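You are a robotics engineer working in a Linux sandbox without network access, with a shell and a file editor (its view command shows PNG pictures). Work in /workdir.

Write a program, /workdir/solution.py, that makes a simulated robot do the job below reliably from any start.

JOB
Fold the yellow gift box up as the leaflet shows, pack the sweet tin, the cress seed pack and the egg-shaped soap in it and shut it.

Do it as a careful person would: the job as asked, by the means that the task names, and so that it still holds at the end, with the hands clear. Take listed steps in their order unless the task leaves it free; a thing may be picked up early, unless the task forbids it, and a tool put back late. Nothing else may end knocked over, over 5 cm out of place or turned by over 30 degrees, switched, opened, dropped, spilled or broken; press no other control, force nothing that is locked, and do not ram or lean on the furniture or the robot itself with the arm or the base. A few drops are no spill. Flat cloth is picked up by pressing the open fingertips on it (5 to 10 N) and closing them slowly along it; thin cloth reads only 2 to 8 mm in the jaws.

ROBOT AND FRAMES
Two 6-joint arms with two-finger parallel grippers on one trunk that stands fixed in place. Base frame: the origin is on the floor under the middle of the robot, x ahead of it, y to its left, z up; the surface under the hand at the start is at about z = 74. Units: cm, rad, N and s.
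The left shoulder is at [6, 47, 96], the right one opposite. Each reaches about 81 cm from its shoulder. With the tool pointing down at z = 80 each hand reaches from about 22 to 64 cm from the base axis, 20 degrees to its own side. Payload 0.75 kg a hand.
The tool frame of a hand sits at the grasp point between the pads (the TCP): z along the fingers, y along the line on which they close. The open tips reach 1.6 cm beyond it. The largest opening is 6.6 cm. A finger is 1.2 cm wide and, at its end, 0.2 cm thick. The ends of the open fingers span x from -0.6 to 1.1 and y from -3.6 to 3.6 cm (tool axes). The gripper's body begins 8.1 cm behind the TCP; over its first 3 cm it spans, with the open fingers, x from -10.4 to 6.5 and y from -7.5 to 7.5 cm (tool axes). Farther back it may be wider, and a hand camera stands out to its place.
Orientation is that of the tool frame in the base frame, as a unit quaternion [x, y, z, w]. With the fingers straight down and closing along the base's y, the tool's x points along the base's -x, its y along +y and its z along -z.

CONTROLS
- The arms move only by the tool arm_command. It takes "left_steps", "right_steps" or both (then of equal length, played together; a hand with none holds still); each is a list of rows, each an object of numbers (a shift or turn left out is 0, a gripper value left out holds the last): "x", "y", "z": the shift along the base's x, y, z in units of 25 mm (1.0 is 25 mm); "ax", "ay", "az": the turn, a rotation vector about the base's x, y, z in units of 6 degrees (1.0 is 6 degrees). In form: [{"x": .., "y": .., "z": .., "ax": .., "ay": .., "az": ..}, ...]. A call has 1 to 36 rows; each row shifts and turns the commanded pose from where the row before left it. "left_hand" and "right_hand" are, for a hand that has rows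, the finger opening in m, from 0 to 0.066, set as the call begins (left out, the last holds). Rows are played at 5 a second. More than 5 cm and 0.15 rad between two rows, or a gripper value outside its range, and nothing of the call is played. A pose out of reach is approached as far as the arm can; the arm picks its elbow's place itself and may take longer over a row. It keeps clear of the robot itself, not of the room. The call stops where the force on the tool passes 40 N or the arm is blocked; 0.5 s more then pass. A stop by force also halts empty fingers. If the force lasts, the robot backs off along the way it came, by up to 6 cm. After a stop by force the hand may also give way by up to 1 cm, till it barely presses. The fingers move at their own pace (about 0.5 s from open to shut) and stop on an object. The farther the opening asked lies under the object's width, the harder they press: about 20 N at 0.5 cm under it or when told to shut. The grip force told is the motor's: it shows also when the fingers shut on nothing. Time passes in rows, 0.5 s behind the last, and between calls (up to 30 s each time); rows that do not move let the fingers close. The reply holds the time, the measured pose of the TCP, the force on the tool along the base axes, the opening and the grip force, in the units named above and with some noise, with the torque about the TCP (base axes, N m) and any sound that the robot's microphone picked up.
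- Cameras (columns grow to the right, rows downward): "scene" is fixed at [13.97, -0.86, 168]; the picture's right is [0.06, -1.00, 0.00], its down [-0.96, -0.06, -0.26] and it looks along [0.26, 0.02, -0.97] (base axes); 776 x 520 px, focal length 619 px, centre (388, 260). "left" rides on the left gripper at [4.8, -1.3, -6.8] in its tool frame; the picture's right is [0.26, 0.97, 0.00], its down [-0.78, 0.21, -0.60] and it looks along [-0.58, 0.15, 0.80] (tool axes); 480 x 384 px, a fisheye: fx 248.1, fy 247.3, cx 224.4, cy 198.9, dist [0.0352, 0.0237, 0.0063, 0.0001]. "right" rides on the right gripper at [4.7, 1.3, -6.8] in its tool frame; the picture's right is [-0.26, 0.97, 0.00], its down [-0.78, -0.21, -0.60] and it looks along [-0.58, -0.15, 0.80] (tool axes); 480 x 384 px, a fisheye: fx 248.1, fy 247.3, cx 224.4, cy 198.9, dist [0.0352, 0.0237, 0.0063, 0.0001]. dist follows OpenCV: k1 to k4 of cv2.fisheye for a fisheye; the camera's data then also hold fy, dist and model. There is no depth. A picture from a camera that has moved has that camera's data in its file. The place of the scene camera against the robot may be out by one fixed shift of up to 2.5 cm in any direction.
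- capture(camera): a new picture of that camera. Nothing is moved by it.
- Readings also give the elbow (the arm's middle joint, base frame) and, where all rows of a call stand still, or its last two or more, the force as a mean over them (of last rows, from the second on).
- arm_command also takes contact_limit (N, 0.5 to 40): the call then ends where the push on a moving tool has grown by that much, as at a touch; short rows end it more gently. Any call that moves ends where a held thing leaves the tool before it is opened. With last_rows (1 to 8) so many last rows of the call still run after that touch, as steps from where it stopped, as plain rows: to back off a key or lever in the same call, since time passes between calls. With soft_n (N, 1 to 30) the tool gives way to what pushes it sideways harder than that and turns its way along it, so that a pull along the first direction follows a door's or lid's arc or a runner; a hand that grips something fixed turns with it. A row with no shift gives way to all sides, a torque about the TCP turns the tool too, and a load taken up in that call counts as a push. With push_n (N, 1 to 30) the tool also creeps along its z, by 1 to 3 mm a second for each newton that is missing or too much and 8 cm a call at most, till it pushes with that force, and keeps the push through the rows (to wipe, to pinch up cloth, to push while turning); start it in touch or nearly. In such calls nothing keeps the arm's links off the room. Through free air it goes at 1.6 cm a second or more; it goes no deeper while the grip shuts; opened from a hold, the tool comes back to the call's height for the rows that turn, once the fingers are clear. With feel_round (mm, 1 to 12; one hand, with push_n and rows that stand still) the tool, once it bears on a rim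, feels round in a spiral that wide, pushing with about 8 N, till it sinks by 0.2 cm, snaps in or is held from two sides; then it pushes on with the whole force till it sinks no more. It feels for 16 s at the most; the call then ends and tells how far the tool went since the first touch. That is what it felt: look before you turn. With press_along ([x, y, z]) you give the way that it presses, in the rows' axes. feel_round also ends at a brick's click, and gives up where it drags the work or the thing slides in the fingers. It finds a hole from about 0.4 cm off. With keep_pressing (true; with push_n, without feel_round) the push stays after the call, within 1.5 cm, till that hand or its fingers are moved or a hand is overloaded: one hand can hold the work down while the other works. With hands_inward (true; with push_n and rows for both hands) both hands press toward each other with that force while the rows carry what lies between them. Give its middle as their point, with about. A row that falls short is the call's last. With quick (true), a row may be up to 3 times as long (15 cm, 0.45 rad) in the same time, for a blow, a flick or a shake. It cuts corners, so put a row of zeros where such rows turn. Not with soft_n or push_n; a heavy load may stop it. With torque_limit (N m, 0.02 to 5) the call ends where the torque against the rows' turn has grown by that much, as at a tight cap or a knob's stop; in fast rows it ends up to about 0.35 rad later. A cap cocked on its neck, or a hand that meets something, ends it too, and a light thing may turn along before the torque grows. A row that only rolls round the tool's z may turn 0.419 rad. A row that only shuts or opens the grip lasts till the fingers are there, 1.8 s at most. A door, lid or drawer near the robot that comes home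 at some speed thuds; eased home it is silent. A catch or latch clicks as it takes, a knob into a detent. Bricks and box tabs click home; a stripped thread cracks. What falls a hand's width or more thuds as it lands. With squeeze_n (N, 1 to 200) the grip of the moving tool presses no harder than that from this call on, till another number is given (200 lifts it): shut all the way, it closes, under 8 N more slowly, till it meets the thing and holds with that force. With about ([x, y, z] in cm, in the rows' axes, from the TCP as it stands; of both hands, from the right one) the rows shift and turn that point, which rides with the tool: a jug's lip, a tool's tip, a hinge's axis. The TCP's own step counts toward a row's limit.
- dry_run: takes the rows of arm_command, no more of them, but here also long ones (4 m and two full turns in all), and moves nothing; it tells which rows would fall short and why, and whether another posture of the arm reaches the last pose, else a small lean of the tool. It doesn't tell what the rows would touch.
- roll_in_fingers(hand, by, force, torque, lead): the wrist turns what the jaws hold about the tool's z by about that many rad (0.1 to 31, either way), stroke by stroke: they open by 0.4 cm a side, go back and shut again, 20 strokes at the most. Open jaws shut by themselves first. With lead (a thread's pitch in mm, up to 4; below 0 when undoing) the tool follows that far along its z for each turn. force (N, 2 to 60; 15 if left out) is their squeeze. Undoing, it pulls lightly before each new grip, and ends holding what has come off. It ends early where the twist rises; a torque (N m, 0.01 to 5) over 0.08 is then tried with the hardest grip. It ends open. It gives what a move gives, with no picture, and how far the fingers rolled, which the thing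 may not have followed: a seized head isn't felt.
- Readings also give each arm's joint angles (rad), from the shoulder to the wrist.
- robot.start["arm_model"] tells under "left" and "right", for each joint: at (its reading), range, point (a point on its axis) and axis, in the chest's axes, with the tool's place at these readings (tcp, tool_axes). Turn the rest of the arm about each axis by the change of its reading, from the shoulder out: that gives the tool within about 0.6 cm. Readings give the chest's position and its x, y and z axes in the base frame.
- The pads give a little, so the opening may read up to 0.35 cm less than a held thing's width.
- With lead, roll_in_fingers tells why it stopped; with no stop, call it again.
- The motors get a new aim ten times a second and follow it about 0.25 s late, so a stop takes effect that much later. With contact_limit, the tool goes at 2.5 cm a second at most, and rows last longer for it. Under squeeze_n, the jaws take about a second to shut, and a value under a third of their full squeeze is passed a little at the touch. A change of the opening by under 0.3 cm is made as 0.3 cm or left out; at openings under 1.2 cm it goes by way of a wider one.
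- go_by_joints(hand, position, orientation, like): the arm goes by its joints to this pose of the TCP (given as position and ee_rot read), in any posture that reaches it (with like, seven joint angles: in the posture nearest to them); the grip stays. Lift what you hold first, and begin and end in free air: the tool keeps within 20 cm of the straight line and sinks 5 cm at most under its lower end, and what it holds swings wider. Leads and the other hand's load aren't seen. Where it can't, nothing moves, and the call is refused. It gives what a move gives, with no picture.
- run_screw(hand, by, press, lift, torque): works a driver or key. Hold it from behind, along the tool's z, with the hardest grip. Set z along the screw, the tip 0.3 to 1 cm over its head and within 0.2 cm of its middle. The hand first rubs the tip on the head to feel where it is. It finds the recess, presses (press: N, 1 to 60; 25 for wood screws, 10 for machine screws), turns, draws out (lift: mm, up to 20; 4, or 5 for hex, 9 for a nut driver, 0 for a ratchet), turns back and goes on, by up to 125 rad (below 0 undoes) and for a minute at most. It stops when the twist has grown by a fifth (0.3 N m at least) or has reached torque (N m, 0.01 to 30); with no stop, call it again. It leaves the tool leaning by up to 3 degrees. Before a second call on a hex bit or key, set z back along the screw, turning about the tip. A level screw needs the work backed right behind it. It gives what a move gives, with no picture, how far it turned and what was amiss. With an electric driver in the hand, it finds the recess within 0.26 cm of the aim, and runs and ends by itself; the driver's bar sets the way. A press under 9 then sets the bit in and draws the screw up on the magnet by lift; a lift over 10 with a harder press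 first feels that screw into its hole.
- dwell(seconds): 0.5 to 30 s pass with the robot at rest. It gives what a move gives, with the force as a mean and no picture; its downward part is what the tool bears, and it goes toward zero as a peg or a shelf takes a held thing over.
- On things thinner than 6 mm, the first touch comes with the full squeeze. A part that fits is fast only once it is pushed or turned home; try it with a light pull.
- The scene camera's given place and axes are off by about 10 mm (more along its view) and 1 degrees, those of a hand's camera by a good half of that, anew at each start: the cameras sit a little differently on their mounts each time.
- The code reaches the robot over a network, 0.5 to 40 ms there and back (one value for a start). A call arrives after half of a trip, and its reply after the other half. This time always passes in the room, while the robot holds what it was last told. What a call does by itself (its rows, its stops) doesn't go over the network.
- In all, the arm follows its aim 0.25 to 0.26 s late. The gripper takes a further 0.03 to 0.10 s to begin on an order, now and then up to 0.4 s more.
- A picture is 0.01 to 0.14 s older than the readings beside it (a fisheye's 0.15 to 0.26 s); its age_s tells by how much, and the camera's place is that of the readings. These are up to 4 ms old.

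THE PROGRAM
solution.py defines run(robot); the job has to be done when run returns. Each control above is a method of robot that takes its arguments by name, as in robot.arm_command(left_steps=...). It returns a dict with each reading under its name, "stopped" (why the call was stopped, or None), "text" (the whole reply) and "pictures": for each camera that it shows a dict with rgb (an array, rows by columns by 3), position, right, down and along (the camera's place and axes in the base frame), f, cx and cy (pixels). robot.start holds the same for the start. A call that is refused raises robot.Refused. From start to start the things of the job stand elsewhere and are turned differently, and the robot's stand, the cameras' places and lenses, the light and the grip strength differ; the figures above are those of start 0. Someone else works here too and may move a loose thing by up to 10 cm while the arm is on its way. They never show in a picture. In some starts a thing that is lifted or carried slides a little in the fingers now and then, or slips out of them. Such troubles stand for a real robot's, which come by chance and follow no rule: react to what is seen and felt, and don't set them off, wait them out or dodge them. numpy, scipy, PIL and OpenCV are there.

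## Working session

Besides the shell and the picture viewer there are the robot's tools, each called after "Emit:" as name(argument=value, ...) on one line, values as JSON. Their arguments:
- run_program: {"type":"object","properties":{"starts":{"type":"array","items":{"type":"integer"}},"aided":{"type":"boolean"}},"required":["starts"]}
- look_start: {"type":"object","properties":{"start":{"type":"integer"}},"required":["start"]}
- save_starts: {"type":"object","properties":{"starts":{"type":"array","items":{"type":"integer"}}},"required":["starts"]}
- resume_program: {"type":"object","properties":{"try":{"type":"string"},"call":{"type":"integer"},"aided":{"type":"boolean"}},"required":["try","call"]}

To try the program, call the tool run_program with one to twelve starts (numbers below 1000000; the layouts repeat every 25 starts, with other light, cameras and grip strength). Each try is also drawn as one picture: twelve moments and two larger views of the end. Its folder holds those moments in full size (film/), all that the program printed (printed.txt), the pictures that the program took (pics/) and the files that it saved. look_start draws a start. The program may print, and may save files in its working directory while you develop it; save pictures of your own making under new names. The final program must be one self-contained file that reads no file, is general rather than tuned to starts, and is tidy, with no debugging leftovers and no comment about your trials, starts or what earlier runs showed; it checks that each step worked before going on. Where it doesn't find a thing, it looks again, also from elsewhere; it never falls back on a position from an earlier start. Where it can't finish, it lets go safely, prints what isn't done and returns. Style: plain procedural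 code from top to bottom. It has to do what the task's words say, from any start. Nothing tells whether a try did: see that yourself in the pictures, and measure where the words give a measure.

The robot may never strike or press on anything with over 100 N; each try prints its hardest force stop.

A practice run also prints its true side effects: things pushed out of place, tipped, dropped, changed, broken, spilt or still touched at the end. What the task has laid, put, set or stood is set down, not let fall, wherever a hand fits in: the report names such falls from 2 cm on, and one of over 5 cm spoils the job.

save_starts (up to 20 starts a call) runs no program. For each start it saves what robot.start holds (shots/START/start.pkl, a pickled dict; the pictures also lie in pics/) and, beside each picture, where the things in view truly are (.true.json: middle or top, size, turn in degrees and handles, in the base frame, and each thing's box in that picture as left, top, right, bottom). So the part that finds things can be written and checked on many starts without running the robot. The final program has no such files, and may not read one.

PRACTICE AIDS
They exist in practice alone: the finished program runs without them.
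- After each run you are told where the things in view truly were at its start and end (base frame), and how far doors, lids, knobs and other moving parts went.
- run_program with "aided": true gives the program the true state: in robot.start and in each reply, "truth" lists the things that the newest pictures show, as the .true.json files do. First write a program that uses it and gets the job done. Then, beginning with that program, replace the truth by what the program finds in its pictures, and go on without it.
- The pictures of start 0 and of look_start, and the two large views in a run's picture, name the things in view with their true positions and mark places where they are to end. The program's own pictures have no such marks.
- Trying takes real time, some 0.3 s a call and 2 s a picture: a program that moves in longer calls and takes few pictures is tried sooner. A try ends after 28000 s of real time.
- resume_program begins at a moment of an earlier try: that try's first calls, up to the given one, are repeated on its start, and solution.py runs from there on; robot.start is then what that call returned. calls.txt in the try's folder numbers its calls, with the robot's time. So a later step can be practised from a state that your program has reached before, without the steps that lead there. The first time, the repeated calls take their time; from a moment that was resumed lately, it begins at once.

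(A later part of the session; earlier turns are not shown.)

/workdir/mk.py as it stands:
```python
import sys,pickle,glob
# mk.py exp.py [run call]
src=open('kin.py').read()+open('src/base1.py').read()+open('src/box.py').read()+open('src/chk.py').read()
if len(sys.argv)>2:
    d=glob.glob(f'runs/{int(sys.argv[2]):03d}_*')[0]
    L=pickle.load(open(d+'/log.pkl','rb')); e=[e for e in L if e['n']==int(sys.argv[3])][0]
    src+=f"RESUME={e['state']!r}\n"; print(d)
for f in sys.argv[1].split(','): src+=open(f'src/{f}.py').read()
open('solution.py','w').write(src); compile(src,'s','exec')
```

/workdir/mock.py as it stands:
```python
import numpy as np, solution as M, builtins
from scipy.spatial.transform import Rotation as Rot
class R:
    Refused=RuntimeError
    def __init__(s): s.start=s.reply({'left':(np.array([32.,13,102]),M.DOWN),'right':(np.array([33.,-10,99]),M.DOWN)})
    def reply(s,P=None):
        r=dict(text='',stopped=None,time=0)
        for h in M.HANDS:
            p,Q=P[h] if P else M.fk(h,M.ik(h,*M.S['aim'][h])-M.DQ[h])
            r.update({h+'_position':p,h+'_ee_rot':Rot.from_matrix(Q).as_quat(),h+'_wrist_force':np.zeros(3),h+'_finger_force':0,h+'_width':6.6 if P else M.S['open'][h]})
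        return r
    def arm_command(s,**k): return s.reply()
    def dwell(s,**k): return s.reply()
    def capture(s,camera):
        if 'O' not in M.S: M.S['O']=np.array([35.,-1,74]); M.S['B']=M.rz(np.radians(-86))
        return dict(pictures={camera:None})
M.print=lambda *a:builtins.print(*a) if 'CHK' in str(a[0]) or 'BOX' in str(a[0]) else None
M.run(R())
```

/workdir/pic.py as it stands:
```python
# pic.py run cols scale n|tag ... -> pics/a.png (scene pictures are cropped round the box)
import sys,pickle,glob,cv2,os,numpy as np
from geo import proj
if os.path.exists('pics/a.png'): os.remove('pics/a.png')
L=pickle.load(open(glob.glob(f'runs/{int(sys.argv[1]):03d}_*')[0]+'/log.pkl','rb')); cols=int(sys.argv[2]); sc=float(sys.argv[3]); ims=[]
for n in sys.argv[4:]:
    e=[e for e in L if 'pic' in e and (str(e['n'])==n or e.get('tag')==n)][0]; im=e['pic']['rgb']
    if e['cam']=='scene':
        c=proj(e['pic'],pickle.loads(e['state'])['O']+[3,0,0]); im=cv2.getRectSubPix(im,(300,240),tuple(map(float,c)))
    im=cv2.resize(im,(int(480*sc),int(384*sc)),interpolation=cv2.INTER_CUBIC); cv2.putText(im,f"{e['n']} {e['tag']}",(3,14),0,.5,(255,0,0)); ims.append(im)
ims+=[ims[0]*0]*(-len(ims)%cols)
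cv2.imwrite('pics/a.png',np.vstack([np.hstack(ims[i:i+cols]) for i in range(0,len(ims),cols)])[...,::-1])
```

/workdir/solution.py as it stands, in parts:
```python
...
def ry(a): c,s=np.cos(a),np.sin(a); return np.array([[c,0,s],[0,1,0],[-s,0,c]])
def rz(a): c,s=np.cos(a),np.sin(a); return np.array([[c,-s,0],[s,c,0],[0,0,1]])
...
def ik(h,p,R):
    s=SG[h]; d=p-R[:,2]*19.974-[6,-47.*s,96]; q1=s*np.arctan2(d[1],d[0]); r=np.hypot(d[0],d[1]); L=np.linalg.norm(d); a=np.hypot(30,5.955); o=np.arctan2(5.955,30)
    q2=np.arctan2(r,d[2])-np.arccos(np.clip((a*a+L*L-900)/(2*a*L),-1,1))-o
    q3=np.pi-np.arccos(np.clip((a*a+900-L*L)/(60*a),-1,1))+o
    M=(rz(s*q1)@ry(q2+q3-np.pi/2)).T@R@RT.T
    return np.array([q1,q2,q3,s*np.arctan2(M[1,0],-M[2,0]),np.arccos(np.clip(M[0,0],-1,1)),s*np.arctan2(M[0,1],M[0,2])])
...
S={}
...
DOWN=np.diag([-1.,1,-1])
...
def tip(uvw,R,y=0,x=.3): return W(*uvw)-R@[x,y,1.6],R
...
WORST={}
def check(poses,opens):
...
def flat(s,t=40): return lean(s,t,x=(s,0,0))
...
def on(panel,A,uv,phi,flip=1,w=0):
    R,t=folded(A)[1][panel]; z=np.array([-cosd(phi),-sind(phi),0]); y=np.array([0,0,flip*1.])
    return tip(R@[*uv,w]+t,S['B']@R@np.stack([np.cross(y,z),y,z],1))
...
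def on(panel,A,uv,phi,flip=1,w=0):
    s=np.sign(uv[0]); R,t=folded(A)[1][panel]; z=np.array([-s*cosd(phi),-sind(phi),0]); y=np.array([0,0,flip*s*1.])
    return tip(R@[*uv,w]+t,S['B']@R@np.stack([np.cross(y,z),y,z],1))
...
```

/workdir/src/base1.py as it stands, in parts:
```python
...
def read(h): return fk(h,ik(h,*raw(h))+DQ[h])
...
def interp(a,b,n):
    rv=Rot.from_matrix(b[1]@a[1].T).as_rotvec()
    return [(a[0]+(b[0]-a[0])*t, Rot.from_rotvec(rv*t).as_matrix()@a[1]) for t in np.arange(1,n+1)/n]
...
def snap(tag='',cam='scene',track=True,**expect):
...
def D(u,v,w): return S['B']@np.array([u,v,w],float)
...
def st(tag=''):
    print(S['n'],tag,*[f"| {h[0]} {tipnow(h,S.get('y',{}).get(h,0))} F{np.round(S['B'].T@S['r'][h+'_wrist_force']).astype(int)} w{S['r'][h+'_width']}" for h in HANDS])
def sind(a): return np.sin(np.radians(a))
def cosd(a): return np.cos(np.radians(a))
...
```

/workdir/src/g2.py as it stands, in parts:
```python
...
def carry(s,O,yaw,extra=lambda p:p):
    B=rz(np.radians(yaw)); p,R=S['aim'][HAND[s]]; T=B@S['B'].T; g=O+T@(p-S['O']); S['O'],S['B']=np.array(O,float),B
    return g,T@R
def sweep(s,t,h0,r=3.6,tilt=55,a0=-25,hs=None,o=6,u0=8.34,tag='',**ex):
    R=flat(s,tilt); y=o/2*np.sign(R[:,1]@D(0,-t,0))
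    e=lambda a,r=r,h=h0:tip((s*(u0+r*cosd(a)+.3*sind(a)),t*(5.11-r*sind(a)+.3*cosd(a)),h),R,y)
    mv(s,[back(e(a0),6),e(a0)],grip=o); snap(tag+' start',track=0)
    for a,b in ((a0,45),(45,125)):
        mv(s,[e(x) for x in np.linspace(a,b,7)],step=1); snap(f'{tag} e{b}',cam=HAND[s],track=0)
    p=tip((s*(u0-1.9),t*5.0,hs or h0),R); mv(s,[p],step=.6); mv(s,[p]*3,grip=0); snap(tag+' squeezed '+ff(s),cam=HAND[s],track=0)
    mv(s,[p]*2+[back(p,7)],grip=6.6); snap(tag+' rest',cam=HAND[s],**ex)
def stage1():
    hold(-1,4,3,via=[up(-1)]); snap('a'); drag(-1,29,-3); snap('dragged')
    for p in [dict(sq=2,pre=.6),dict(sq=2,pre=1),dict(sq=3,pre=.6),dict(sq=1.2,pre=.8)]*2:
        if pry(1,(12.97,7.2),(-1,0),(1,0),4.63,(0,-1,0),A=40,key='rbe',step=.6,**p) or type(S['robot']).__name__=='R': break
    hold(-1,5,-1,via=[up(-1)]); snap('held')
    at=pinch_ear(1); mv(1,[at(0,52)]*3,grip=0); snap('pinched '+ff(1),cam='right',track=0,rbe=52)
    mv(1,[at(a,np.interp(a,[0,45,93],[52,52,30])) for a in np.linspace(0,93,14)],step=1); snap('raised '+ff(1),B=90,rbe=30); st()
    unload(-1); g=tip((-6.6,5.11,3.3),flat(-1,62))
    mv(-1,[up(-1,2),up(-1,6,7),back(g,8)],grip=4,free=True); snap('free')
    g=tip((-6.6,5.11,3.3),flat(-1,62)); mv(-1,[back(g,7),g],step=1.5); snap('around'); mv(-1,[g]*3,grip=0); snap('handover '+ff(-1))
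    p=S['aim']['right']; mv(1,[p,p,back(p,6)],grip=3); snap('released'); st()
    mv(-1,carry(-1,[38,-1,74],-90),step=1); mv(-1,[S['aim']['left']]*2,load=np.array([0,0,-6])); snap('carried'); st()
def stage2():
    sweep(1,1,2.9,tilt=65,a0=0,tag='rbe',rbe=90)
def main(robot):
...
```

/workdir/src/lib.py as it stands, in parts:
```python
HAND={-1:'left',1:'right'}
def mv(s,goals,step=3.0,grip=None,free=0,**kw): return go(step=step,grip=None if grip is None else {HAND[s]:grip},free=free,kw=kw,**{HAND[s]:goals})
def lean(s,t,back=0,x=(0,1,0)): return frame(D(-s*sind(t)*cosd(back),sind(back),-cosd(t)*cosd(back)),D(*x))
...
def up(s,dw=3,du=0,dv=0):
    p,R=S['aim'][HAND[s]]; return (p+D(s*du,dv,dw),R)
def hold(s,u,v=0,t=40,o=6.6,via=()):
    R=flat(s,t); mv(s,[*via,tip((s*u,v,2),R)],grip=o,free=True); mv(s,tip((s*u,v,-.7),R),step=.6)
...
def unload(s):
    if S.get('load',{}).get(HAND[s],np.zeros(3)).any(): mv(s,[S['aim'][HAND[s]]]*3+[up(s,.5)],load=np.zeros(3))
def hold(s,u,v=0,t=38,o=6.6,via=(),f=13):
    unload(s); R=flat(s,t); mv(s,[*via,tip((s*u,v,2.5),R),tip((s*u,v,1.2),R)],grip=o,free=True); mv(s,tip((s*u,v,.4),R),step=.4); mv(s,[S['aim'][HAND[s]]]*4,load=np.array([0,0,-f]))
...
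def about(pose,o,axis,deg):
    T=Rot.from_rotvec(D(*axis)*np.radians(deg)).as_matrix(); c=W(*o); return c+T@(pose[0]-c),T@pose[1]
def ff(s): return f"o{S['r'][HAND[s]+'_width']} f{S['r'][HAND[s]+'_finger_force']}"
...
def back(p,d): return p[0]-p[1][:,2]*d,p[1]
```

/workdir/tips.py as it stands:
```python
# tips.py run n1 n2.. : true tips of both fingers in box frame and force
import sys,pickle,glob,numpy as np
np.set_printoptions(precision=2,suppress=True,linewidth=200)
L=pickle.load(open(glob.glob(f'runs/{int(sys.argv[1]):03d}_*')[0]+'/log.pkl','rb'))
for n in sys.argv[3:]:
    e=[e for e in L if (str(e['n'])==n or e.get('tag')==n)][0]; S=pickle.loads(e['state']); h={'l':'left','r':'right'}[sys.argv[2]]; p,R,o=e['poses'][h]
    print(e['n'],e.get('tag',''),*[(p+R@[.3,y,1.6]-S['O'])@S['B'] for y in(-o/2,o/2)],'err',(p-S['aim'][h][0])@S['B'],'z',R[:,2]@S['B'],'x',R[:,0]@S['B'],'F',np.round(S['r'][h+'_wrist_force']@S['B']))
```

```bash
cd /workdir && cat > t12.py <<'E'
from solution import *
import pickle
am=pickle.load(open('shots/17/start.pkl','rb'))['arm_model']
print([(k,v['range']) for k,v in am['right'].items() if isinstance(v,dict)] if isinstance(am['right'],dict) and 'joints' not in am['right'] else [(j.get('name'),j['range']) for j in am['right']['joints']])
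for x,y,yaw in [(29,-3,-90),(33,-3,-90),(36,0,-90),(38,0,-90),(38,-6,-90),(41,0,-90),(36,0,-100),(30,-3,-70),(30,6,-80)]:
    S['O']=np.array([x,y,74]);S['B']=rz(np.radians(yaw))
    f=lambda h,p:np.degrees(ik(h,*p)[3:]).round().astype(int)
    print(x,y,yaw,'L',*[f('left',tip((-6.6,5.11,3.3),flat(-1,t))) for t in (55,62)],'R',*[f('right',on('rbe',dict(B=a,rbe=e),(10,7.2),35)) for a,e in((0,52),(70,40),(90,30),(90,0))])
E
python3 t12.py; python3 - <<'E'
import json
for n in range(25):
    T=json.load(open(f'/workdir/shots/{n}/pics/000_scene.true.json'))
    T=T if isinstance(T,list) else T.get('things',T)
    print(n,[(t['name'][:5],t.get('centre',[0,0])[:2],t.get('yaw')) for t in T if 'gift box ' not in t['name']])
E
```

```text
[]
29 -3 -90 L [ 108   39 -144] [ 115   48 -154] R [48 75 -9] [ 144   25 -140] [ 163   45 -176] [ 105   47 -156]
33 -3 -90 L [  99   40 -137] [ 107   47 -147] R [46 81 -5] [ 131   23 -129] [ 155   41 -172] [  97   47 -149]
36 0 -90 L [  93   43 -135] [ 101   50 -144] R [46 87  3] [ 119   19 -117] [ 152   35 -168] [  93   46 -140]
38 0 -90 L [  89   44 -131] [  97   50 -140] R [45 92  7] [ 111   19 -109] [ 147   33 -164] [  89   46 -137]
38 -6 -90 L [  87   40 -123] [  98   46 -134] R [43 89 -2] [ 111   25 -117] [ 140   39 -165] [  86   50 -142]
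41 0 -90 L [  83   46 -125] [  92   51 -135] R [ 46 103  16] [ 98  20 -98] [ 140   31 -158] [  84   48 -131]
36 0 -100 L [  78   51 -127] [  86   56 -135] R [51 74  0] [ 156   17 -142] [ 177   37 -179] [ 113   41 -152]
30 -3 -70 L [ 152   35 -168] [ 156   46 -172] R [ 39 103  -2] [  91   32 -108] [ 117   42 -156] [  73   58 -137]
30 6 -80 L [ 121   44 -162] [ 125   54 -168] R [46 96 12] [ 106   19 -104] [ 146   32 -163] [  88   46 -134]
0 [('yello', [33.7, -3.9], -106.0), ('sweet', [37.9, 23.8], 141.0), ('cress', [28.8, 21.0], 132.0), ('egg-s', [56.7, -21.8], 71.0)]
1 [('yello', [29.3, -13.2], -67.0), ('sweet', [35.6, 13.5], 12.0), ('cress', [32.6, 22.7], -89.0), ('egg-s', [43.2, -31.6], -1.0)]
2 [('yello', [36.9, 15.9], -91.0), ('sweet', [52.0, 24.2], -77.0), ('cress', [45.0, 33.0], 53.0), ('egg-s', [43.5, -16.5], 101.0)]
3 [('yello', [36.8, 3.3], -74.0), ('sweet', [30.6, 25.8], -1.0), ('cress', [45.9, 24.7], -149.0), ('egg-s', [54.6, -20.3], -89.0)]
4 [('yello', [36.5, 2.5], -95.0), ('sweet', [57.5, 12.4], 88.0), ('cress', [33.0, 27.1], 175.0), ('egg-s', [40.4, -23.4], 108.0)]
5 [('yello', [34.2, 7.5], -125.0), ('sweet', [47.8, 24.9], -158.0), ('cress', [54.7, 22.3], -97.0), ('egg-s', [44.0, -31.7], -105.0)]
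6 [('yello', [34.4, 0.9], -111.0), ('sweet', [43.0, 28.6], -25.0), ('cress', [28.2, 26.5], 125.0), ('egg-s', [57.8, -23.5], 62.0)]
7 [('yello', [36.1, -10.5], -76.0), ('sweet', [33.4, 15.4], -123.0), ('cress', [45.2, 14.4], -173.0), ('egg-s', [48.3, -29.2], -86.0)]
8 [('yello', [35.3, 16.0], -99.0), ('sweet', [48.5, 30.8], -40.0), ('cress', [59.2, 16.3], -26.0), ('egg-s', [48.4, -20.6], -11.0)]
9 [('yello', [30.5, 6.6], -111.0), ('sweet', [34.5, 32.0], -173.0), ('cress', [48.3, 26.9], 29.0), ('egg-s', [45.6, -19.0], 93.0)]
10 [('yello', [24.3, 8.6], -98.0), ('sweet', [38.8, 30.8], -180.0), ('cress', [48.5, 22.4], -132.0), ('egg-s', [44.7, -17.7], -87.0)]
11 [('yello', [36.7, 4.0], -99.0), ('sweet', [34.6, 25.3], -84.0), ('cress', [55.4, 23.3], 135.0), ('egg-s', [52.3, -29.9], -110.0)]
12 [('yello', [40.3, -17.2], -116.0), ('sweet', [58.7, 6.4], 65.0), ('cress', [37.9, 9.3], 91.0), ('egg-s', [58.5, -33.7], -28.0)]
13 [('yello', [40.2, -9.6], -64.0), ('sweet', [40.4, 20.3], 137.0), ('cress', [31.3, 17.3], -10.0), ('egg-s', [61.6, -29.1], 120.0)]
14 [('yello', [34.0, -13.4], -58.0), ('sweet', [51.6, 8.5], 92.0), ('cress', [31.8, 8.6], 88.0), ('egg-s', [52.0, -30.3], 117.0)]
15 [('yello', [35.8, -3.4], -89.0), ('sweet', [44.0, 24.6], 118.0), ('cress', [55.8, 22.8], -39.0), ('egg-s', [47.0, -27.7], 1.0)]
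16 [('yello', [38.3, -4.8], -121.0), ('sweet', [46.3, 26.2], 82.0), ('cress', [31.5, 26.0], 138.0), ('egg-s', [56.5, -33.1], -118.0)]
17 [('yello', [36.4, -0.5], -85.0), ('sweet', [39.4, 26.7], -29.0), ('cress', [31.3, 20.9], 175.0), ('egg-s', [64.7, -22.3], 48.0)]
18 [('yello', [34.2, 3.6], -114.0), ('sweet', [28.2, 33.2], -82.0), ('cress', [56.5, 22.8], 136.0), ('egg-s', [56.4, -12.2], -152.0)]
19 [('yello', [38.5, -17.5], -93.0), ('sweet', [33.1, 10.4], 36.0), ('cress', [48.2, 9.4], 54.0), ('egg-s', [54.1, -36.3], 68.0)]
20 [('yello', [31.9, -8.5], -87.0), ('sweet', [30.1, 15.6], -76.0), ('cress', [50.4, 20.2], -14.0), ('egg-s', [70.3, -24.7], -143.0)]
21 [('yello', [34.7, 10.4], -109.0), ('sweet', [41.0, 25.4], -23.0), ('cress', [62.3, 13.9], 121.0), ('egg-s', [52.5, -23.2], 179.0)]
22 [('yello', [30.6, -1.0], -111.0), ('sweet', [41.0, 28.1], 35.0), ('cress', [48.8, 14.4], 172.0), ('egg-s', [39.8, -24.1], 104.0)]
23 [('yello', [30.8, -9.7], -106.0), ('sweet', [27.4, 20.5], 145.0), ('cress', [36.0, 22.0], -175.0), ('egg-s', [38.0, -38.2], -75.0)]
24 [('yello', [34.4, -8.1], -98.0), ('sweet', [26.8, 13.1], 146.0), ('cress', [55.0, 7.9], -71.0), ('egg-s', [40.4, -34.8], -67.0)]
```

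```bash
cd /workdir && python3 - <<'E'
s=open('src/g2.py').read()
a=s.index("    mv(1,[at(a,np.interp"); b=s.index("    g=tip((-6.6,5.11,3.3),flat(-1,62)); mv(-1,[back(g,7)")
s=s[:a]+'''    unload(-1); g=tip((-6.6,5.11,3.3),flat(-1,62))
    mv(-1,[up(-1,2),up(-1,6,7),back(g,10)],grip=4,free=True)
    mv(1,[at(a,np.interp(a,[0,40,75,93],[52,50,18,-5])) for a in np.linspace(0,93,16)],step=1); snap('raised '+ff(1),B=90,rbe=0); st()
'''+s[b:]
s=s.replace("    hold(-1,5,-1,via=[up(-1)]); snap('held')\n","    snap('pried')\n").replace("sweep(1,1,2.9,tilt=65","sweep(1,1,3.2,tilt=64")
open('src/g2.py','w').write(s)
E
python3 mk.py lib,g2 13 6 && python3 mock.py
```

```text
runs/013_start17
   CHK 22 {'r rail-table': 1.19}
   CHK 23 {'r rail-table': 1.17}
   CHK 25 {'r rail-table': 1.17}
   CHK 26 {'r rail-table': 1.17}
   CHK 27 {'r rail-table': 1.17}
   CHK 38 {'r cube-table': 1.22}
   CHK 40 {'r cube-table': 1.22}
   CHK 42 {'r cube-table': 1.22}
   CHK 44 {'r cube-table': 1.22}
   CHK 45 {'r cube-table': 1.22}
   CHK 47 {'r cube-table': 1.22}
```

Emit:
resume_program(try="013_start17", call=6, aided=true)

```text
start 17: the program ran to its end; ended at 70 s after 42 calls; force stops 0; side effects: gift box back is still touched; picture: runs/023_start17/film.png
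truly, at the start (base frame, cm): yellow gift box middle [36.4, -0.5, 74.1], turned -85.0 degrees; sweet tin middle [39.4, 26.7, 74.9], turned -29.0 degrees; yellow gift box inside top [36.8, -0.5, 74.2], turned -85.0 degrees; cress seed pack middle [31.3, 20.9, 74.9], turned 175.0 degrees; egg-shaped soap middle [64.7, -22.3, 74.9], turned 48.0 degrees; yellow gift box left inner wall middle [34.9, 16.2, 74.1], turned to -0.0 degrees (shut 90.0, open 0.0); yellow gift box left wall top middle [35.1, 13.5, 74.1], turned to -0.0 degrees (shut 90.0, open 0.0); yellow gift box left outer wall middle [35.4, 10.7, 74.1], turned to -0.0 degrees (shut 90.0, open 0.0); yellow gift box left front ear middle [27.9, 9.3, 74.1], turned to -0.0 degrees (shut 90.0, open 0.0); yellow gift box left back ear middle [42.9, 10.7, 74.1], turned to 0.0 degrees (shut 90.0, open 0.0); yellow gift box right front ear middle [29.8, -11.7, 74.1], turned to -0.0 degrees (shut 90.0, open 0.0); yellow gift box front wall middle [28.7, -1.2, 74.1], turned to 0.0 degrees (shut 90.0, open 0.0); yellow gift box right outer wall middle [37.4, -11.6, 74.1], turned to -0.0 degrees (shut 90.0, open 0.0); yellow gift box right wall top middle [37.6, -14.5, 74.1], turned to -0.0 degrees (shut 90.0, open 0.0); yellow gift box right inner wall middle [37.9, -17.2, 74.1], turned to -0.0 degrees (shut 90.0, open 0.0); yellow gift box left lid wing middle [50.9, 10.5, 74.1], turned to 0.0 degrees (shut 90.0, open 0.0)
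truly, at the end (base frame, cm): yellow gift box middle [37.9, -0.9, 74.1], turned -90.0 degrees; sweet tin middle [39.4, 26.7, 74.9], turned -29.0 degrees; yellow gift box inside top [38.3, -0.9, 74.2], turned -90.0 degrees; cress seed pack middle [31.3, 20.9, 74.9], turned 175.0 degrees; egg-shaped soap middle [64.7, -22.3, 74.9], turned 48.0 degrees; yellow gift box left back ear middle [42.9, 9.6, 76.5], turned to 1.0 degrees (shut 90.0, open 0.0); yellow gift box right lid wing middle [43.0, -10.6, 84.4], turned to 0.5 degrees (shut 90.0, open 0.0); yellow gift box left lid wing middle [43.0, 8.8, 84.4], turned to 0.2 degrees (shut 90.0, open 0.0); yellow gift box left outer wall middle [37.8, 10.3, 74.1], turned to 0.3 degrees (shut 90.0, open 0.0); yellow gift box right back ear middle [40.8, -9.1, 76.5], turned to 94.8 degrees (shut 90.0, open 0.0); yellow gift box back wall middle [43.0, -0.9, 76.7], turned to 89.9 degrees (shut 90.0, open 0.0); yellow gift box right wall top middle [37.9, -14.9, 74.2], turned to 0.0 degrees (shut 90.0, open 0.0); yellow gift box left wall top middle [37.8, 13.1, 74.1], turned to 0.1 degrees (shut 90.0, open 0.0); yellow gift box right inner wall middle [37.9, -17.7, 74.2], turned to -0.0 degrees (shut 90.0, open 0.0); yellow gift box right outer wall middle [37.9, -12.1, 74.1], turned to 0.8 degrees (shut 90.0, open 0.0); yellow gift box lid middle [43.0, -0.9, 84.3], turned to -0.2 degrees (shut 90.0, open 0.0)
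truly, parts that move: yellow gift box left inner wall turns from 90 (shut) to 0 (open) degrees: -0 at the start, -0 to 0.1 on the way, 0.1 at the end; yellow gift box left wall top turns from 90 (shut) to 0 (open) degrees: -0 at the start, -0 to 0.1 on the way, 0.1 at the end; yellow gift box left outer wall turns from 90 (shut) to 0 (open) degrees: -0 at the start, -0 to 0.5 on the way, 0.3 at the end; yellow gift box left front ear turns from 90 (shut) to 0 (open) degrees: -0 at the start, -0 to 0.1 on the way, 0.1 at the end; yellow gift box left back ear turns from 90 (shut) to 0 (open) degrees: 0 at the start, 0 to 1 on the way, 1 at the end; yellow gift box right front ear turns from 90 (shut) to 0 (open) degrees: -0 at the start, -0 to -0 on the way, -0 at the end; yellow gift box front wall turns from 90 (shut) to 0 (open) degrees: 0 at the start, 0 to 0.4 on the way, 0.3 at the end; yellow gift box right outer wall turns from 90 (shut) to 0 (open) degrees: -0 at the start, -0 to 1.6 on the way, 0.8 at the end
10 a (38.2, -3.3, 74.1, -86.0, 0) 
13 dragged (30.5, -3.2, 74.1, -85.0, 0) 
    d-0.56 w-0.06 o6.59 f0.1 | d0.05 w0.04 o4.58 f1.4 | d2.51 w3.30 o3.59 f0.2 |
19 pry t4 sq2 pre0.6 st0.6 (30.6, -3.1, 74.1, -83.0, 0) rbe=26
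20 pried (30.6, -3.1, 74.1, -83.0, 0) 
24 pinched o0.08 f33.1 (30.6, -3.0, 74.1, -83.0, 0) B=1 rbe=52
28 raised o0.08 f33.2 (30.7, -2.5, 74.3, -84.0, 2) B=92 lbe=1 rbe=-6 row=2
28  | l [-14.94   4.72   7.78] F[1 2 3] w3.99 | r [10.15  5.02  2.5 ] F[ 2 -7  7] w0.08
30 around (30.7, -2.5, 74.3, -84.0, 2) 
32 handover o0.08 f32.7 (30.9, -2.4, 74.3, -85.0, 2) rbe=-8
34 released (31.1, -2.5, 74.3, -84.0, 1) B=90 rbe=4
34  | l [-6.43  5.01  3.45] F[-5 -5  5] w0.08 | r [15.25  4.97  5.66] F[-2  7 -7] w2.98
37 carried (37.8, -0.9, 74.1, -90.0, 0) 
37  | l [-6.48  5.11  3.05] F[ 0 -3  6] w0.08 | r [16.27 -0.26  5.68] F[-4  6 -7] w2.98
39 rbe start (37.8, -0.9, 74.1, -90.0, 0) rbe=7
41 rbe e45 (37.8, -0.9, 74.1, -90.0, 0) rbe=46
43 rbe e125 (37.8, -0.9, 74.1, -90.0, 0) rbe=127
46 rbe squeezed o0.4 f33.1 (37.8, -0.9, 74.1, -90.0, 0) rbe=172
48 rbe rest (37.9, -0.9, 74.1, -90.0, 0) rbe=95
..
```

```bash
cd /workdir
cat > t13.py <<'E'
from solution import *
for x,y,yaw in [(38,-1,-90),(38,-1,-75)]:
  for roll in (0,8):
    for flip,phi in ((1,10),(1,20),(1,32),(-1,20),(-1,32)):
        B=rz(np.radians(yaw)); S['B']=B@ry(np.radians(-roll)); S['O']=np.array([x,y,74])+B@[-8.56,0,0]+S['B']@[8.56,0,0]
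        out=[]
        for a,e in ((0,48-roll),(40,40-roll),(70,15-roll),(100,-8)):
            p=on('rfe',dict(F=a,rfe=e),(10,-7.6),-phi,flip); WORST.clear(); P={'right':p,'left':(np.array([30,35,100.]),DOWN)};check(P,{'left':0,'right':0})
            out.append(f"{np.degrees(ik('right',*p)[3:]).round().astype(int)}"+','.join(f"{k[2:]}{v:.1f}" for k,v in WORST.items() if k[2]!='q'))
        print(yaw,roll,flip,phi,*out)
E
python3 t13.py
```

```text
-90 0 1 10 [133  26 -78] [ 80  53 -11] [102  72  -6]rail-table-0.6,d405-table-5.2,body-table1.5 [127  77  13]rail-table-0.1,d405-table-6.0,body-table1.1
-90 0 1 20 [ 167   29 -106] [ 87  41 -14] [105  61  -4]rail-table1.0,d405-table-2.9 [123  63  19]d405-table-3.7
-90 0 1 32 [-162   39 -126]rail-table1.0,cube-trunk1.0,body-trunk0.9 [100  27 -21] [107  47   0]d405-table0.1 [113  48  32]d405-table-0.6
-90 0 -1 20 [169  30  73]d405-trunk0.0 [ 88  41 166] [105  61 177]rail-table1.5,cube-table-0.4 [ 122   63 -160]cube-table-0.2
-90 0 -1 32 [-161   39   54]rail-table0.8,d405-trunk0.0,body-trunk0.3 [101  26 159] [ 107   46 -179] [ 113   48 -147]
-90 8 1 10 [126  23 -71] [83 48 -7] [111  64  -5]d405-table-1.4 [126  64  19]d405-table-1.6
-90 8 1 20 [ 166   25 -104] [88 36 -7] [113  51  -1]d405-table1.0 [119  50  29]d405-table0.9
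-90 8 1 32 [-160   35 -128]cube-trunk1.0 [ 96  21 -10] [113  35   6] [102  37  48]
-90 8 -1 20 [168  25  75]d405-trunk0.0 [ 88  36 173] [113  51 180] [ 118   50 -150]
-90 8 -1 32 [-159   35   52]d405-trunk0.0,body-trunk1.8 [ 97  20 171] [ 112   35 -173] [ 100   37 -130]
-75 0 1 10 [ 95  33 -61] [61 65 -5] [81 78  8]rail-table-0.6,d405-table-5.2,body-table1.5 [101  75  26]rail-table-0.1,d405-table-6.0,body-table1.1
-75 0 1 20 [125  31 -87] [65 53 -7] [80 68  9]rail-table1.0,d405-table-2.9 [95 66 33]d405-table-3.7
-75 0 1 32 [ 160   38 -114]rail-table1.0 [ 72  39 -11] [80 55 12]d405-table0.1 [85 55 45]d405-table-0.6
-75 0 -1 20 [127  32  91] [ 66  53 172] [  81   68 -171]rail-table1.5,cube-table-0.4 [  95   65 -146]cube-table-0.2
-75 0 -1 32 [161  39  65]rail-table0.8,d405-trunk0.0 [ 73  38 168] [  80   55 -167] [  84   55 -134]
-75 8 1 10 [ 89  33 -55] [63 61 -1] [86 70  8]d405-table-1.4 [98 66 32]d405-table-1.6
-75 8 1 20 [119  29 -81] [66 49 -2] [85 59 12]d405-table1.0 [90 57 42]d405-table0.9
-75 8 1 32 [ 158   34 -112] [71 34 -3] [82 45 18] [75 48 58]
-75 8 -1 20 [122  29  97] [ 66  49 178] [  86   59 -168] [  89   57 -137]
-75 8 -1 32 [160  35  67]d405-trunk0.0 [ 71  34 177] [  83   45 -161] [  75   48 -120]
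```

```bash
cd /workdir && cat > src/g3.py <<'E'
def roll(s,deg,u=15):
    """holder s rolls the box so that the other side rises"""
    o=(s*u,0,0); p=about(S['aim'][HAND[s]],o,(0,1,0),s*deg); S['O'],S['B']=about((S['O'],S['B']),o,(0,1,0),s*deg); return p
def stage3():
    mv(-1,roll(-1,10),step=.6,load=np.zeros(3)); snap('rolled',track=0)
    at=lambda a,e=None:on('rfe',dict(F=a,rfe=np.interp(a,[0,40,70,95],[38,30,5,-8]) if e is None else e),(10,-7.6),-23)
    p=at(0); mv(1,[(p[0]+D(7,0,4),p[1]),(p[0]+D(4,0,-.3),p[1])],grip=6.6); mv(1,p,step=1); snap('under',cam='right',track=0)
    mv(1,[p]*3,grip=0); snap('pinched '+ff(1),track=0,rfe=38)
    for a,b in ((0,50),(50,100)): mv(1,[at(x) for x in np.linspace(a,b,9)],step=1); snap(f'f{b} '+ff(1),track=0,F=b,rfe=0)
    mv(1,[at(x,0) for x in np.linspace(100,80,3)]); p=at(80,0); mv(1,[p]*2+[back(p,6)],grip=5); snap('out',track=0,F=48)
    mv(-1,roll(-1,-10),step=.6); mv(-1,[S['aim']['left']]*2,load=np.array([0,0,-6])); snap('down')
    def at(a,r=4.0,u=2.3): return tip((u,-5.11-r*cosd(a)-.6,.25+r*sind(a)),lean(1,12,back=np.interp(a,[20,110],[26,12]),x=(1,0,0)))
    arc=lambda a,b:[at(x) for x in np.linspace(a,b,8)]
    mv(1,[at(45,10),at(20,6),at(20)],grip=0)
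    for a,b in ((20,80),(80,147)): mv(1,arc(a,b),step=1.5); snap(f'b{b}',cam='right',track=0,F=b)
    mv(1,[at(150)]*6,load=np.array([0,0,-14])); snap('pressed',cam='right',F=150,track=0); unload(1)
    mv(1,arc(140,60)+[at(70,9)]); snap('rest',F=84)
    sweep(1,-1,1.2,r=4.0,tilt=50,a0=-10,hs=1.8,tag='rfe',rfe=90)
def main(robot):
    stage3()
E
python3 mk.py lib,g2,g3 23 48 && python3 mock.py
```

```text
runs/023_start17
   CHK 49 {'l cube-table': 1.36}
   CHK 51 {'l cube-table': 1.36, 'r q4': 0.06}
   CHK 52 {'l cube-table': 1.36, 'r q4': -0.08}
   CHK 54 {'l cube-table': 1.36, 'r q4': -0.08}
   CHK 56 {'l cube-table': 1.36, 'r q4': -0.08}
   CHK 58 {'l cube-table': 1.36}
   CHK 60 {'l cube-table': 1.36}
   CHK 61 {'l cube-table': 1.36}
   CHK 63 {'l cube-table': 1.45}
   CHK 66 {'r rail-trunk': 0.0, 'r finger1-trunk': 1.72, 'r cube-trunk': 1.57, 'r body-trunk': 1.98}
   CHK 67 {'r rail-trunk': 0.0}
   CHK 76 {'r q5lo': 0.22}
```

```bash
cd /workdir && python3 - <<'E'
s=open('src/g3.py').read()
s=s.replace("    mv(-1,roll(-1,10)","    mv(-1,carry(-1,[39,1,74],-78),step=1,load=np.zeros(3)); snap('turned')\n    mv(-1,roll(-1,10)").replace("[at(45,10),at(20,6),at(20)]","[at(65,8),at(40,6),at(22,4.5),at(22)]").replace("(20,80),(80","(22,80),(80")
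open('src/g3.py','w').write(s)
E
python3 mk.py lib,g2,g3 23 48 && python3 mock.py
```

```text
runs/023_start17
   CHK 51 {'l cube-table': 1.36}
   CHK 53 {'l cube-table': 1.36}
   CHK 54 {'l cube-table': 1.36}
   CHK 56 {'l cube-table': 1.36}
   CHK 58 {'l cube-table': 1.36}
   CHK 60 {'l cube-table': 1.36}
   CHK 62 {'l cube-table': 1.36}
   CHK 63 {'l cube-table': 1.36}
   CHK 65 {'l cube-table': 1.45}
   CHK 68 {'r rail-trunk': 0.06}
   CHK 69 {'r rail-trunk': 0.35}
```

Emit:
resume_program(try="023_start17", call=48, aided=true)

```text
start 17: the program ran to its end; ended at 121 s after 40 calls; force stops 0; side effects: gift box back is still touched; picture: runs/024_start17/film.png
truly, at the start (base frame, cm): yellow gift box middle [36.4, -0.5, 74.1], turned -85.0 degrees; sweet tin middle [39.4, 26.7, 74.9], turned -29.0 degrees; yellow gift box inside top [36.8, -0.5, 74.2], turned -85.0 degrees; cress seed pack middle [31.3, 20.9, 74.9], turned 175.0 degrees; egg-shaped soap middle [64.7, -22.3, 74.9], turned 48.0 degrees; yellow gift box left inner wall middle [34.9, 16.2, 74.1], turned to -0.0 degrees (shut 90.0, open 0.0); yellow gift box left wall top middle [35.1, 13.5, 74.1], turned to -0.0 degrees (shut 90.0, open 0.0); yellow gift box left outer wall middle [35.4, 10.7, 74.1], turned to -0.0 degrees (shut 90.0, open 0.0); yellow gift box left front ear middle [27.9, 9.3, 74.1], turned to -0.0 degrees (shut 90.0, open 0.0); yellow gift box left back ear middle [42.9, 10.7, 74.1], turned to 0.0 degrees (shut 90.0, open 0.0); yellow gift box right front ear middle [29.8, -11.7, 74.1], turned to -0.0 degrees (shut 90.0, open 0.0); yellow gift box front wall middle [28.7, -1.2, 74.1], turned to 0.0 degrees (shut 90.0, open 0.0); yellow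 gift box right outer wall middle [37.4, -11.6, 74.1], turned to -0.0 degrees (shut 90.0, open 0.0); yellow gift box right wall top middle [37.6, -14.5, 74.1], turned to -0.0 degrees (shut 90.0, open 0.0); yellow gift box right inner wall middle [37.9, -17.2, 74.1], turned to -0.0 degrees (shut 90.0, open 0.0); yellow gift box left lid wing middle [50.9, 10.5, 74.1], turned to 0.0 degrees (shut 90.0, open 0.0)
truly, at the end (base frame, cm): yellow gift box middle [39.4, 1.0, 74.2], turned -77.0 degrees; sweet tin middle [39.4, 26.7, 74.9], turned -29.0 degrees; yellow gift box inside top [39.8, 1.1, 74.3], turned -77.0 degrees; cress seed pack middle [30.9, 21.7, 74.9], turned -176.0 degrees; egg-shaped soap middle [64.7, -22.3, 74.9], turned 48.0 degrees; yellow gift box left back ear middle [42.0, 12.4, 76.8], turned to -0.2 degrees (shut 90.0, open 0.0); yellow gift box right front ear middle [36.2, -9.1, 77.3], turned to 69.7 degrees (shut 90.0, open 0.0); yellow gift box left lid wing middle [42.1, 11.5, 84.7], turned to 0.2 degrees (shut 90.0, open 0.0); yellow gift box left outer wall middle [36.9, 11.9, 74.2], turned to -0.0 degrees (shut 90.0, open 0.0); yellow gift box back wall middle [44.4, 2.1, 77.0], turned to 89.2 degrees (shut 90.0, open 0.0); yellow gift box right wall top middle [42.6, -12.7, 74.2], turned to 0.4 degrees (shut 90.0, open 0.0); yellow gift box right outer wall middle [42.0, -9.9, 74.2], turned to 0.2 degrees (shut 90.0, open 0.0); yellow gift box left wall top middle [36.2, 14.6, 74.2], turned to 1.1 degrees (shut 90.0, open 0.0); yellow gift box right inner wall middle [43.2, -15.4, 74.3], turned to 0.1 degrees (shut 90.0, open 0.0); yellow gift box lid middle [44.3, 2.1, 84.5], turned to -0.2 degrees (shut 90.0, open 0.0); yellow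 gift box right back ear middle [44.1, -6.3, 76.8], turned to 94.6 degrees (shut 90.0, open 0.0)
truly, parts that move: yellow gift box left inner wall turns from 90 (shut) to 0 (open) degrees: -0 at the start, -0 to 3.8 on the way, 1.2 at the end; yellow gift box left wall top turns from 90 (shut) to 0 (open) degrees: -0 at the start, -0 to 4.4 on the way, 1.1 at the end; yellow gift box left outer wall turns from 90 (shut) to 0 (open) degrees: -0 at the start, -0 to 2.2 on the way, -0 at the end; yellow gift box left front ear turns from 90 (shut) to 0 (open) degrees: -0 at the start, -0 to 1.4 on the way, 1.2 at the end; yellow gift box left back ear turns from 90 (shut) to 0 (open) degrees: 0 at the start, -0.2 to 1 on the way, -0.2 at the end; yellow gift box right front ear turns from 90 (shut) to 0 (open) degrees: -0 at the start, -8.4 to 137.5 on the way, 69.7 at the end; yellow gift box front wall turns from 90 (shut) to 0 (open) degrees: 0 at the start, 0 to 115.1 on the way, 46.6 at the end; yellow gift box right outer wall turns from 90 (shut) to 0 (open) degrees: -0 at the start, -2.1 to 1.6 on the way, 0.2 at the end
50 turned (39.0, 1.0, 74.4, -78.0, 2) B=88
52 rolled (38.9, 1.0, 76.7, -78.0, 11) B=86 low=2 lwt=4 rfe=1 row=-2
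55 under (38.9, 1.0, 76.8, -77.0, 11) liw=4
57 pinched o0.08 f32.9 (38.9, 1.2, 76.8, -78.0, 11) rfe=37
59 f50 o0.08 f33.2 (38.9, 1.4, 77.0, -78.0, 10) B=90 lwt=2 rfe=22
61 f100 o0.08 f32.9 (39.0, 1.4, 76.9, -77.0, 10) rfe=-8
64 out (39.1, 1.4, 76.7, -77.0, 11) B=87 lwt=4 rfe=4
67 down (39.0, 0.9, 74.2, -78.0, 1) B=89 lfe=1 liw=1 low=1 lwt=1
  >> 68 ["right hand out of reach, approached as far as the arm can: row 35 (row 35: the arm would meet the robot's body; short by 0.7 cm and 0.017 rad)"]
70 b80 (39.1, 0.9, 74.2, -78.0, 1) F=75
72 b147 (40.0, 1.2, 74.2, -75.0, 1) F=115
74 pressed (40.2, 1.3, 74.2, -74.0, 1) F=106 row=0
77 rest (39.4, 1.0, 74.2, -77.0, 1) F=58
79 rfe start (39.4, 1.1, 74.2, -77.0, 1) rfe=4
81 rfe e45 (41.0, 2.0, 74.2, -74.0, 1) B=91 rfe=17
83 rfe e125 (42.3, 2.5, 74.2, -70.0, 1) B=92 F=45 lbe=-0 rfe=138
86 rfe squeezed o5.27 f32.6 (39.6, 1.1, 74.2, -76.0, 1) B=90 F=47 rfe=117
88 rfe rest (39.4, 1.0, 74.2, -77.0, 1) rfe=70
..
```

```bash
cd /workdir && python3 pic.py 24 3 .8 70 72 77 79 81 83 && python3 tips.py 24 r 70 72 74 79 81 83 && python3 tips.py 24 l 67 72 74 81 83
```

```text
70 b80 [ 2.11 -7.04  3.46] [ 2.11 -7.04  3.46] err [-0.19 -0.62 -0.73] z [-0.2   0.28 -0.94] x [ 0.98  0.07 -0.19] F [ 9. -8.  4.]
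72 b147 [ 1.7  -3.61  1.72] [ 1.7  -3.61  1.72] err [-0.62 -1.23 -0.7 ] z [-0.2   0.19 -0.96] x [ 0.98  0.06 -0.19] F [ 6. -9.  5.]
74 pressed [ 2.31 -4.01 -0.02] [ 2.31 -4.01 -0.02] err [-0.04 -1.7  -2.26] z [-0.17  0.16 -0.97] x [ 0.99  0.06 -0.16] F [  6. -10.   7.]
79 rfe start [12.66 -6.63  0.38] [ 12.77 -12.59   0.43] err [ 0.47 -0.48 -0.78] z [-0.76 -0.02 -0.65] x [ 0.65  0.01 -0.76] F [ 6. -9. 10.]
81 rfe e45 [12.2  -3.13  0.38] [12.28 -9.01  0.46] err [ 0.85 -0.54 -0.77] z [-0.76 -0.02 -0.65] x [ 0.65 -0.   -0.76] F [ 13. -17.  13.]
83 rfe e125 [ 7.97 -1.14  0.38] [ 7.93 -7.06  0.44] err [ 1.65  0.56 -0.78] z [-0.76 -0.   -0.65] x [ 0.65 -0.01 -0.76] F [ 14. -11.  11.]
67 down [-6.53  4.97  3.16] [-6.53  5.05  3.16] err [ 0.12  0.17 -0.13] z [ 0.88  0.   -0.48] x [-0.48 -0.   -0.88] F [-1. -1. -0.]
72 b147 [-6.86  5.71  3.18] [-6.86  5.79  3.18] err [-0.21  0.89 -0.1 ] z [ 0.88  0.02 -0.48] x [-0.48 -0.01 -0.88] F [-3.  2. -0.]
74 pressed [-6.96  5.84  3.18] [-6.96  5.92  3.18] err [-0.31  1.02 -0.11] z [ 0.88  0.02 -0.48] x [-0.48 -0.01 -0.88] F [-1.  2. -1.]
81 rfe e45 [-7.38  6.38  3.11] [-7.38  6.46  3.11] err [-0.82  1.83 -0.17] z [ 0.88  0.02 -0.48] x [-0.48 -0.01 -0.88] F [-4.  4.  0.]
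83 rfe e125 [-7.89  7.23  3.11] [-7.89  7.36  3.11] err [-1.33  2.68 -0.17] z [ 0.88  0.04 -0.48] x [-0.48 -0.02 -0.88] F [-7.  6.  0.]
```

View /workdir/pics/a.png

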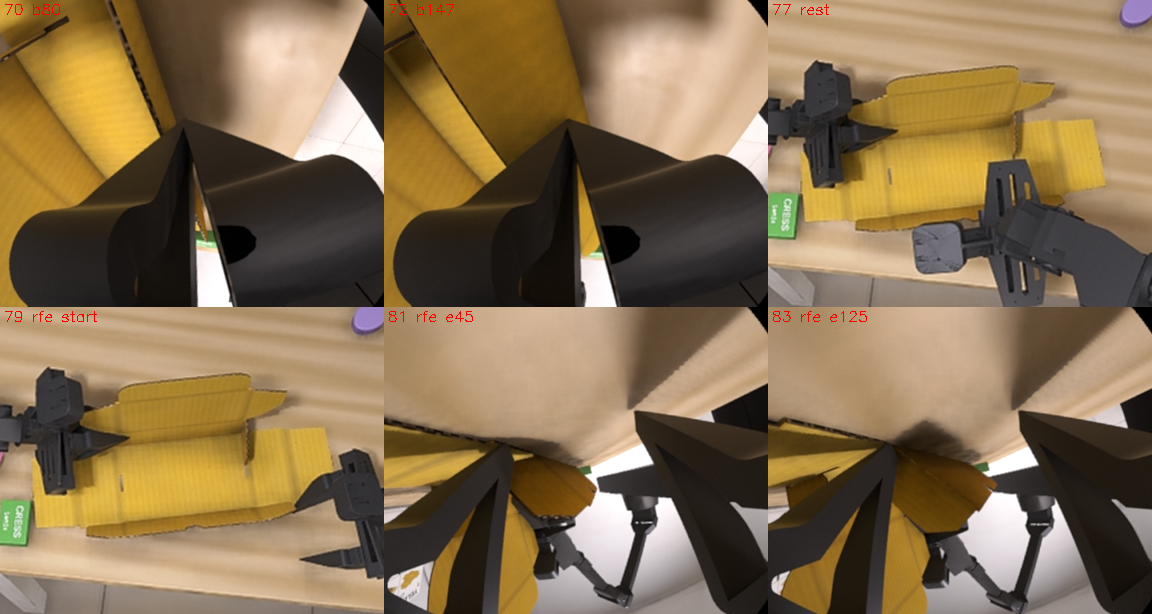

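```bash
cd /workdir
cat > src/g4.py <<'E'
def stage4():
    def at(a,r=4.2,u=2.3,dw=0):
        v,w=(-5.1*cosd(a),5.1*sind(a)-.9) if a<90 else (-r*cosd(a),r*sind(a))
        return tip((u,-5.11+v-.6+np.interp(a,[40,90,125,150],[0,1.2,1.5,.6]),.15+w+dw),lean(1,12,back=14,x=(1,0,0)))
    arc=lambda a,b:[at(x) for x in np.linspace(a,b,8)]
    mv(1,[at(35,dw=5),at(30)],grip=0,free=True)
    for a,b in ((30,90),(90,120),(120,147)): mv(1,arc(a,b),step=1.5); snap(f'b{b}',cam='right',track=0,F=b)
    mv(1,[at(150)]*6,load=np.array([0,0,-14])); snap('pressed',cam='right',F=150,track=0); st(); unload(1)
    mv(1,arc(140,50)+[at(50,dw=4)]); snap('rest',F=84)
    sweep(1,-1,1.4,r=4.0,tilt=50,a0=-10,hs=1.8,tag='rfe',rfe=90)
def main(robot):
    stage4()
E
python3 mk.py lib,g2,g3,g4 24 67 && python3 mock.py
```

```text
runs/024_start17
   CHK 68 {'r rail-trunk': 1.87}
   CHK 69 {'r rail-trunk': 1.87}
```

Emit:
resume_program(try="024_start17", call=67, aided=true)

```text
start 17: the program ran to its end; ended at 122 s after 23 calls; force stops 0; side effects: gift box back is still touched; picture: runs/025_start17/film.png
truly, at the start (base frame, cm): yellow gift box middle [36.4, -0.5, 74.1], turned -85.0 degrees; sweet tin middle [39.4, 26.7, 74.9], turned -29.0 degrees; yellow gift box inside top [36.8, -0.5, 74.2], turned -85.0 degrees; cress seed pack middle [31.3, 20.9, 74.9], turned 175.0 degrees; egg-shaped soap middle [64.7, -22.3, 74.9], turned 48.0 degrees; yellow gift box left inner wall middle [34.9, 16.2, 74.1], turned to -0.0 degrees (shut 90.0, open 0.0); yellow gift box left wall top middle [35.1, 13.5, 74.1], turned to -0.0 degrees (shut 90.0, open 0.0); yellow gift box left outer wall middle [35.4, 10.7, 74.1], turned to -0.0 degrees (shut 90.0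, open 0.0); yellow gift box left front ear middle [27.9, 9.3, 74.1], turned to -0.0 degrees (shut 90.0, open 0.0); yellow gift box left back ear middle [42.9, 10.7, 74.1], turned to 0.0 degrees (shut 90.0, open 0.0); yellow gift box right front ear middle [29.8, -11.7, 74.1], turned to -0.0 degrees (shut 90.0, open 0.0); yellow gift box front wall middle [28.7, -1.2, 74.1], turned to 0.0 degrees (shut 90.0, open 0.0); yellow gift box right outer wall middle [37.4, -11.6, 74.1], turned to -0.0 degrees (shut 90.0, open 0.0); yellow gift box right wall top middle [37.6, -14.5, 74.1], turned to -0.0 degrees (shut 90.0, open 0.0); yellow gift box right inner wall middle [37.9, -17.2, 74.1], turned to -0.0 degrees (shut 90.0, open 0.0); yellow gift box left lid wing middle [50.9, 10.5, 74.1], turned to 0.0 degrees (shut 90.0, open 0.0)
truly, at the end (base frame, cm): yellow gift box middle [39.4, 1.0, 74.2], turned -77.0 degrees; sweet tin middle [39.4, 26.7, 74.9], turned -29.0 degrees; yellow gift box inside top [39.8, 1.1, 74.3], turned -77.0 degrees; cress seed pack middle [30.9, 21.6, 74.9], turned -177.0 degrees; egg-shaped soap middle [64.7, -22.3, 74.9], turned 48.0 degrees; yellow gift box left back ear middle [41.9, 12.4, 76.8], turned to 0.9 degrees (shut 90.0, open 0.0); yellow gift box right front ear middle [37.9, -7.8, 76.9], turned to 92.5 degrees (shut 90.0, open 0.0); yellow gift box left lid wing middle [42.1, 11.5, 84.7], turned to 0.2 degrees (shut 90.0, open 0.0); yellow gift box left outer wall middle [36.8, 11.9, 74.3], turned to -0.1 degrees (shut 90.0, open 0.0); yellow gift box back wall middle [44.3, 2.2, 76.9], turned to 90.0 degrees (shut 90.0, open 0.0); yellow gift box right wall top middle [42.6, -12.6, 74.2], turned to 0.8 degrees (shut 90.0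, open 0.0); yellow gift box right outer wall middle [41.9, -9.9, 74.2], turned to 0.7 degrees (shut 90.0, open 0.0); yellow gift box left wall top middle [36.2, 14.7, 74.3], turned to 1.2 degrees (shut 90.0, open 0.0); yellow gift box right inner wall middle [43.2, -15.3, 74.2], turned to 0.1 degrees (shut 90.0, open 0.0); yellow gift box lid middle [44.3, 2.1, 84.5], turned to -0.1 degrees (shut 90.0, open 0.0); yellow gift box right back ear middle [44.0, -6.3, 76.6], turned to 94.6 degrees (shut 90.0, open 0.0)
truly, parts that move: yellow gift box left inner wall turns from 90 (shut) to 0 (open) degrees: -0 at the start, -0 to 3.8 on the way, 1.3 at the end; yellow gift box left wall top turns from 90 (shut) to 0 (open) degrees: -0 at the start, -0 to 4.4 on the way, 1.2 at the end; yellow gift box left outer wall turns from 90 (shut) to 0 (open) degrees: -0 at the start, -0.4 to 2.2 on the way, -0.1 at the end; yellow gift box left front ear turns from 90 (shut) to 0 (open) degrees: -0 at the start, -12.3 to 1.4 on the way, -3.2 at the end; yellow gift box left back ear turns from 90 (shut) to 0 (open) degrees: 0 at the start, 0 to 1 on the way, 0.9 at the end; yellow gift box right front ear turns from 90 (shut) to 0 (open) degrees: -0 at the start, -12.9 to 172 on the way, 92.5 at the end; yellow gift box front wall turns from 90 (shut) to 0 (open) degrees: 0 at the start, 0 to 148.5 on the way, 91.4 at the end; yellow gift box right outer wall turns from 90 (shut) to 0 (open) degrees: -0 at the start, -2.1 to 0.8 on the way, 0.7 at the end
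70 b90 (39.3, 0.9, 74.2, -77.0, 1) F=96
72 b120 (39.5, 1.0, 74.2, -76.0, 1) F=121 rfe=1
74 b147 (39.5, 1.0, 74.2, -76.0, 1) F=140 lfe=-1 low=-0 rfe=-2 row=0
76 pressed (39.5, 1.0, 74.2, -76.0, 1) F=148 lfe=-12 rfe=-13
76  | l [-6.7   5.36  3.15] F[-1 -1 -1] w0.08 | r [ 1.72 -1.51  2.25] F[-2  1 11] w0.0
79 rest (39.4, 1.0, 74.2, -77.0, 1) F=81 lfe=-3 rfe=-2
81 rfe start (39.3, 1.2, 74.2, -78.0, 1) B=90 rfe=8 rwt=1
83 rfe e45 (39.4, 1.1, 74.2, -77.0, 1) rfe=50
85 rfe e125 (39.4, 1.1, 74.2, -77.0, 1) F=82 rfe=122
88 rfe squeezed o0.36 f33.0 (39.4, 1.0, 74.2, -77.0, 1) F=91 rfe=172
90 rfe rest (39.4, 1.0, 74.2, -77.0, 1) rfe=92
..
```

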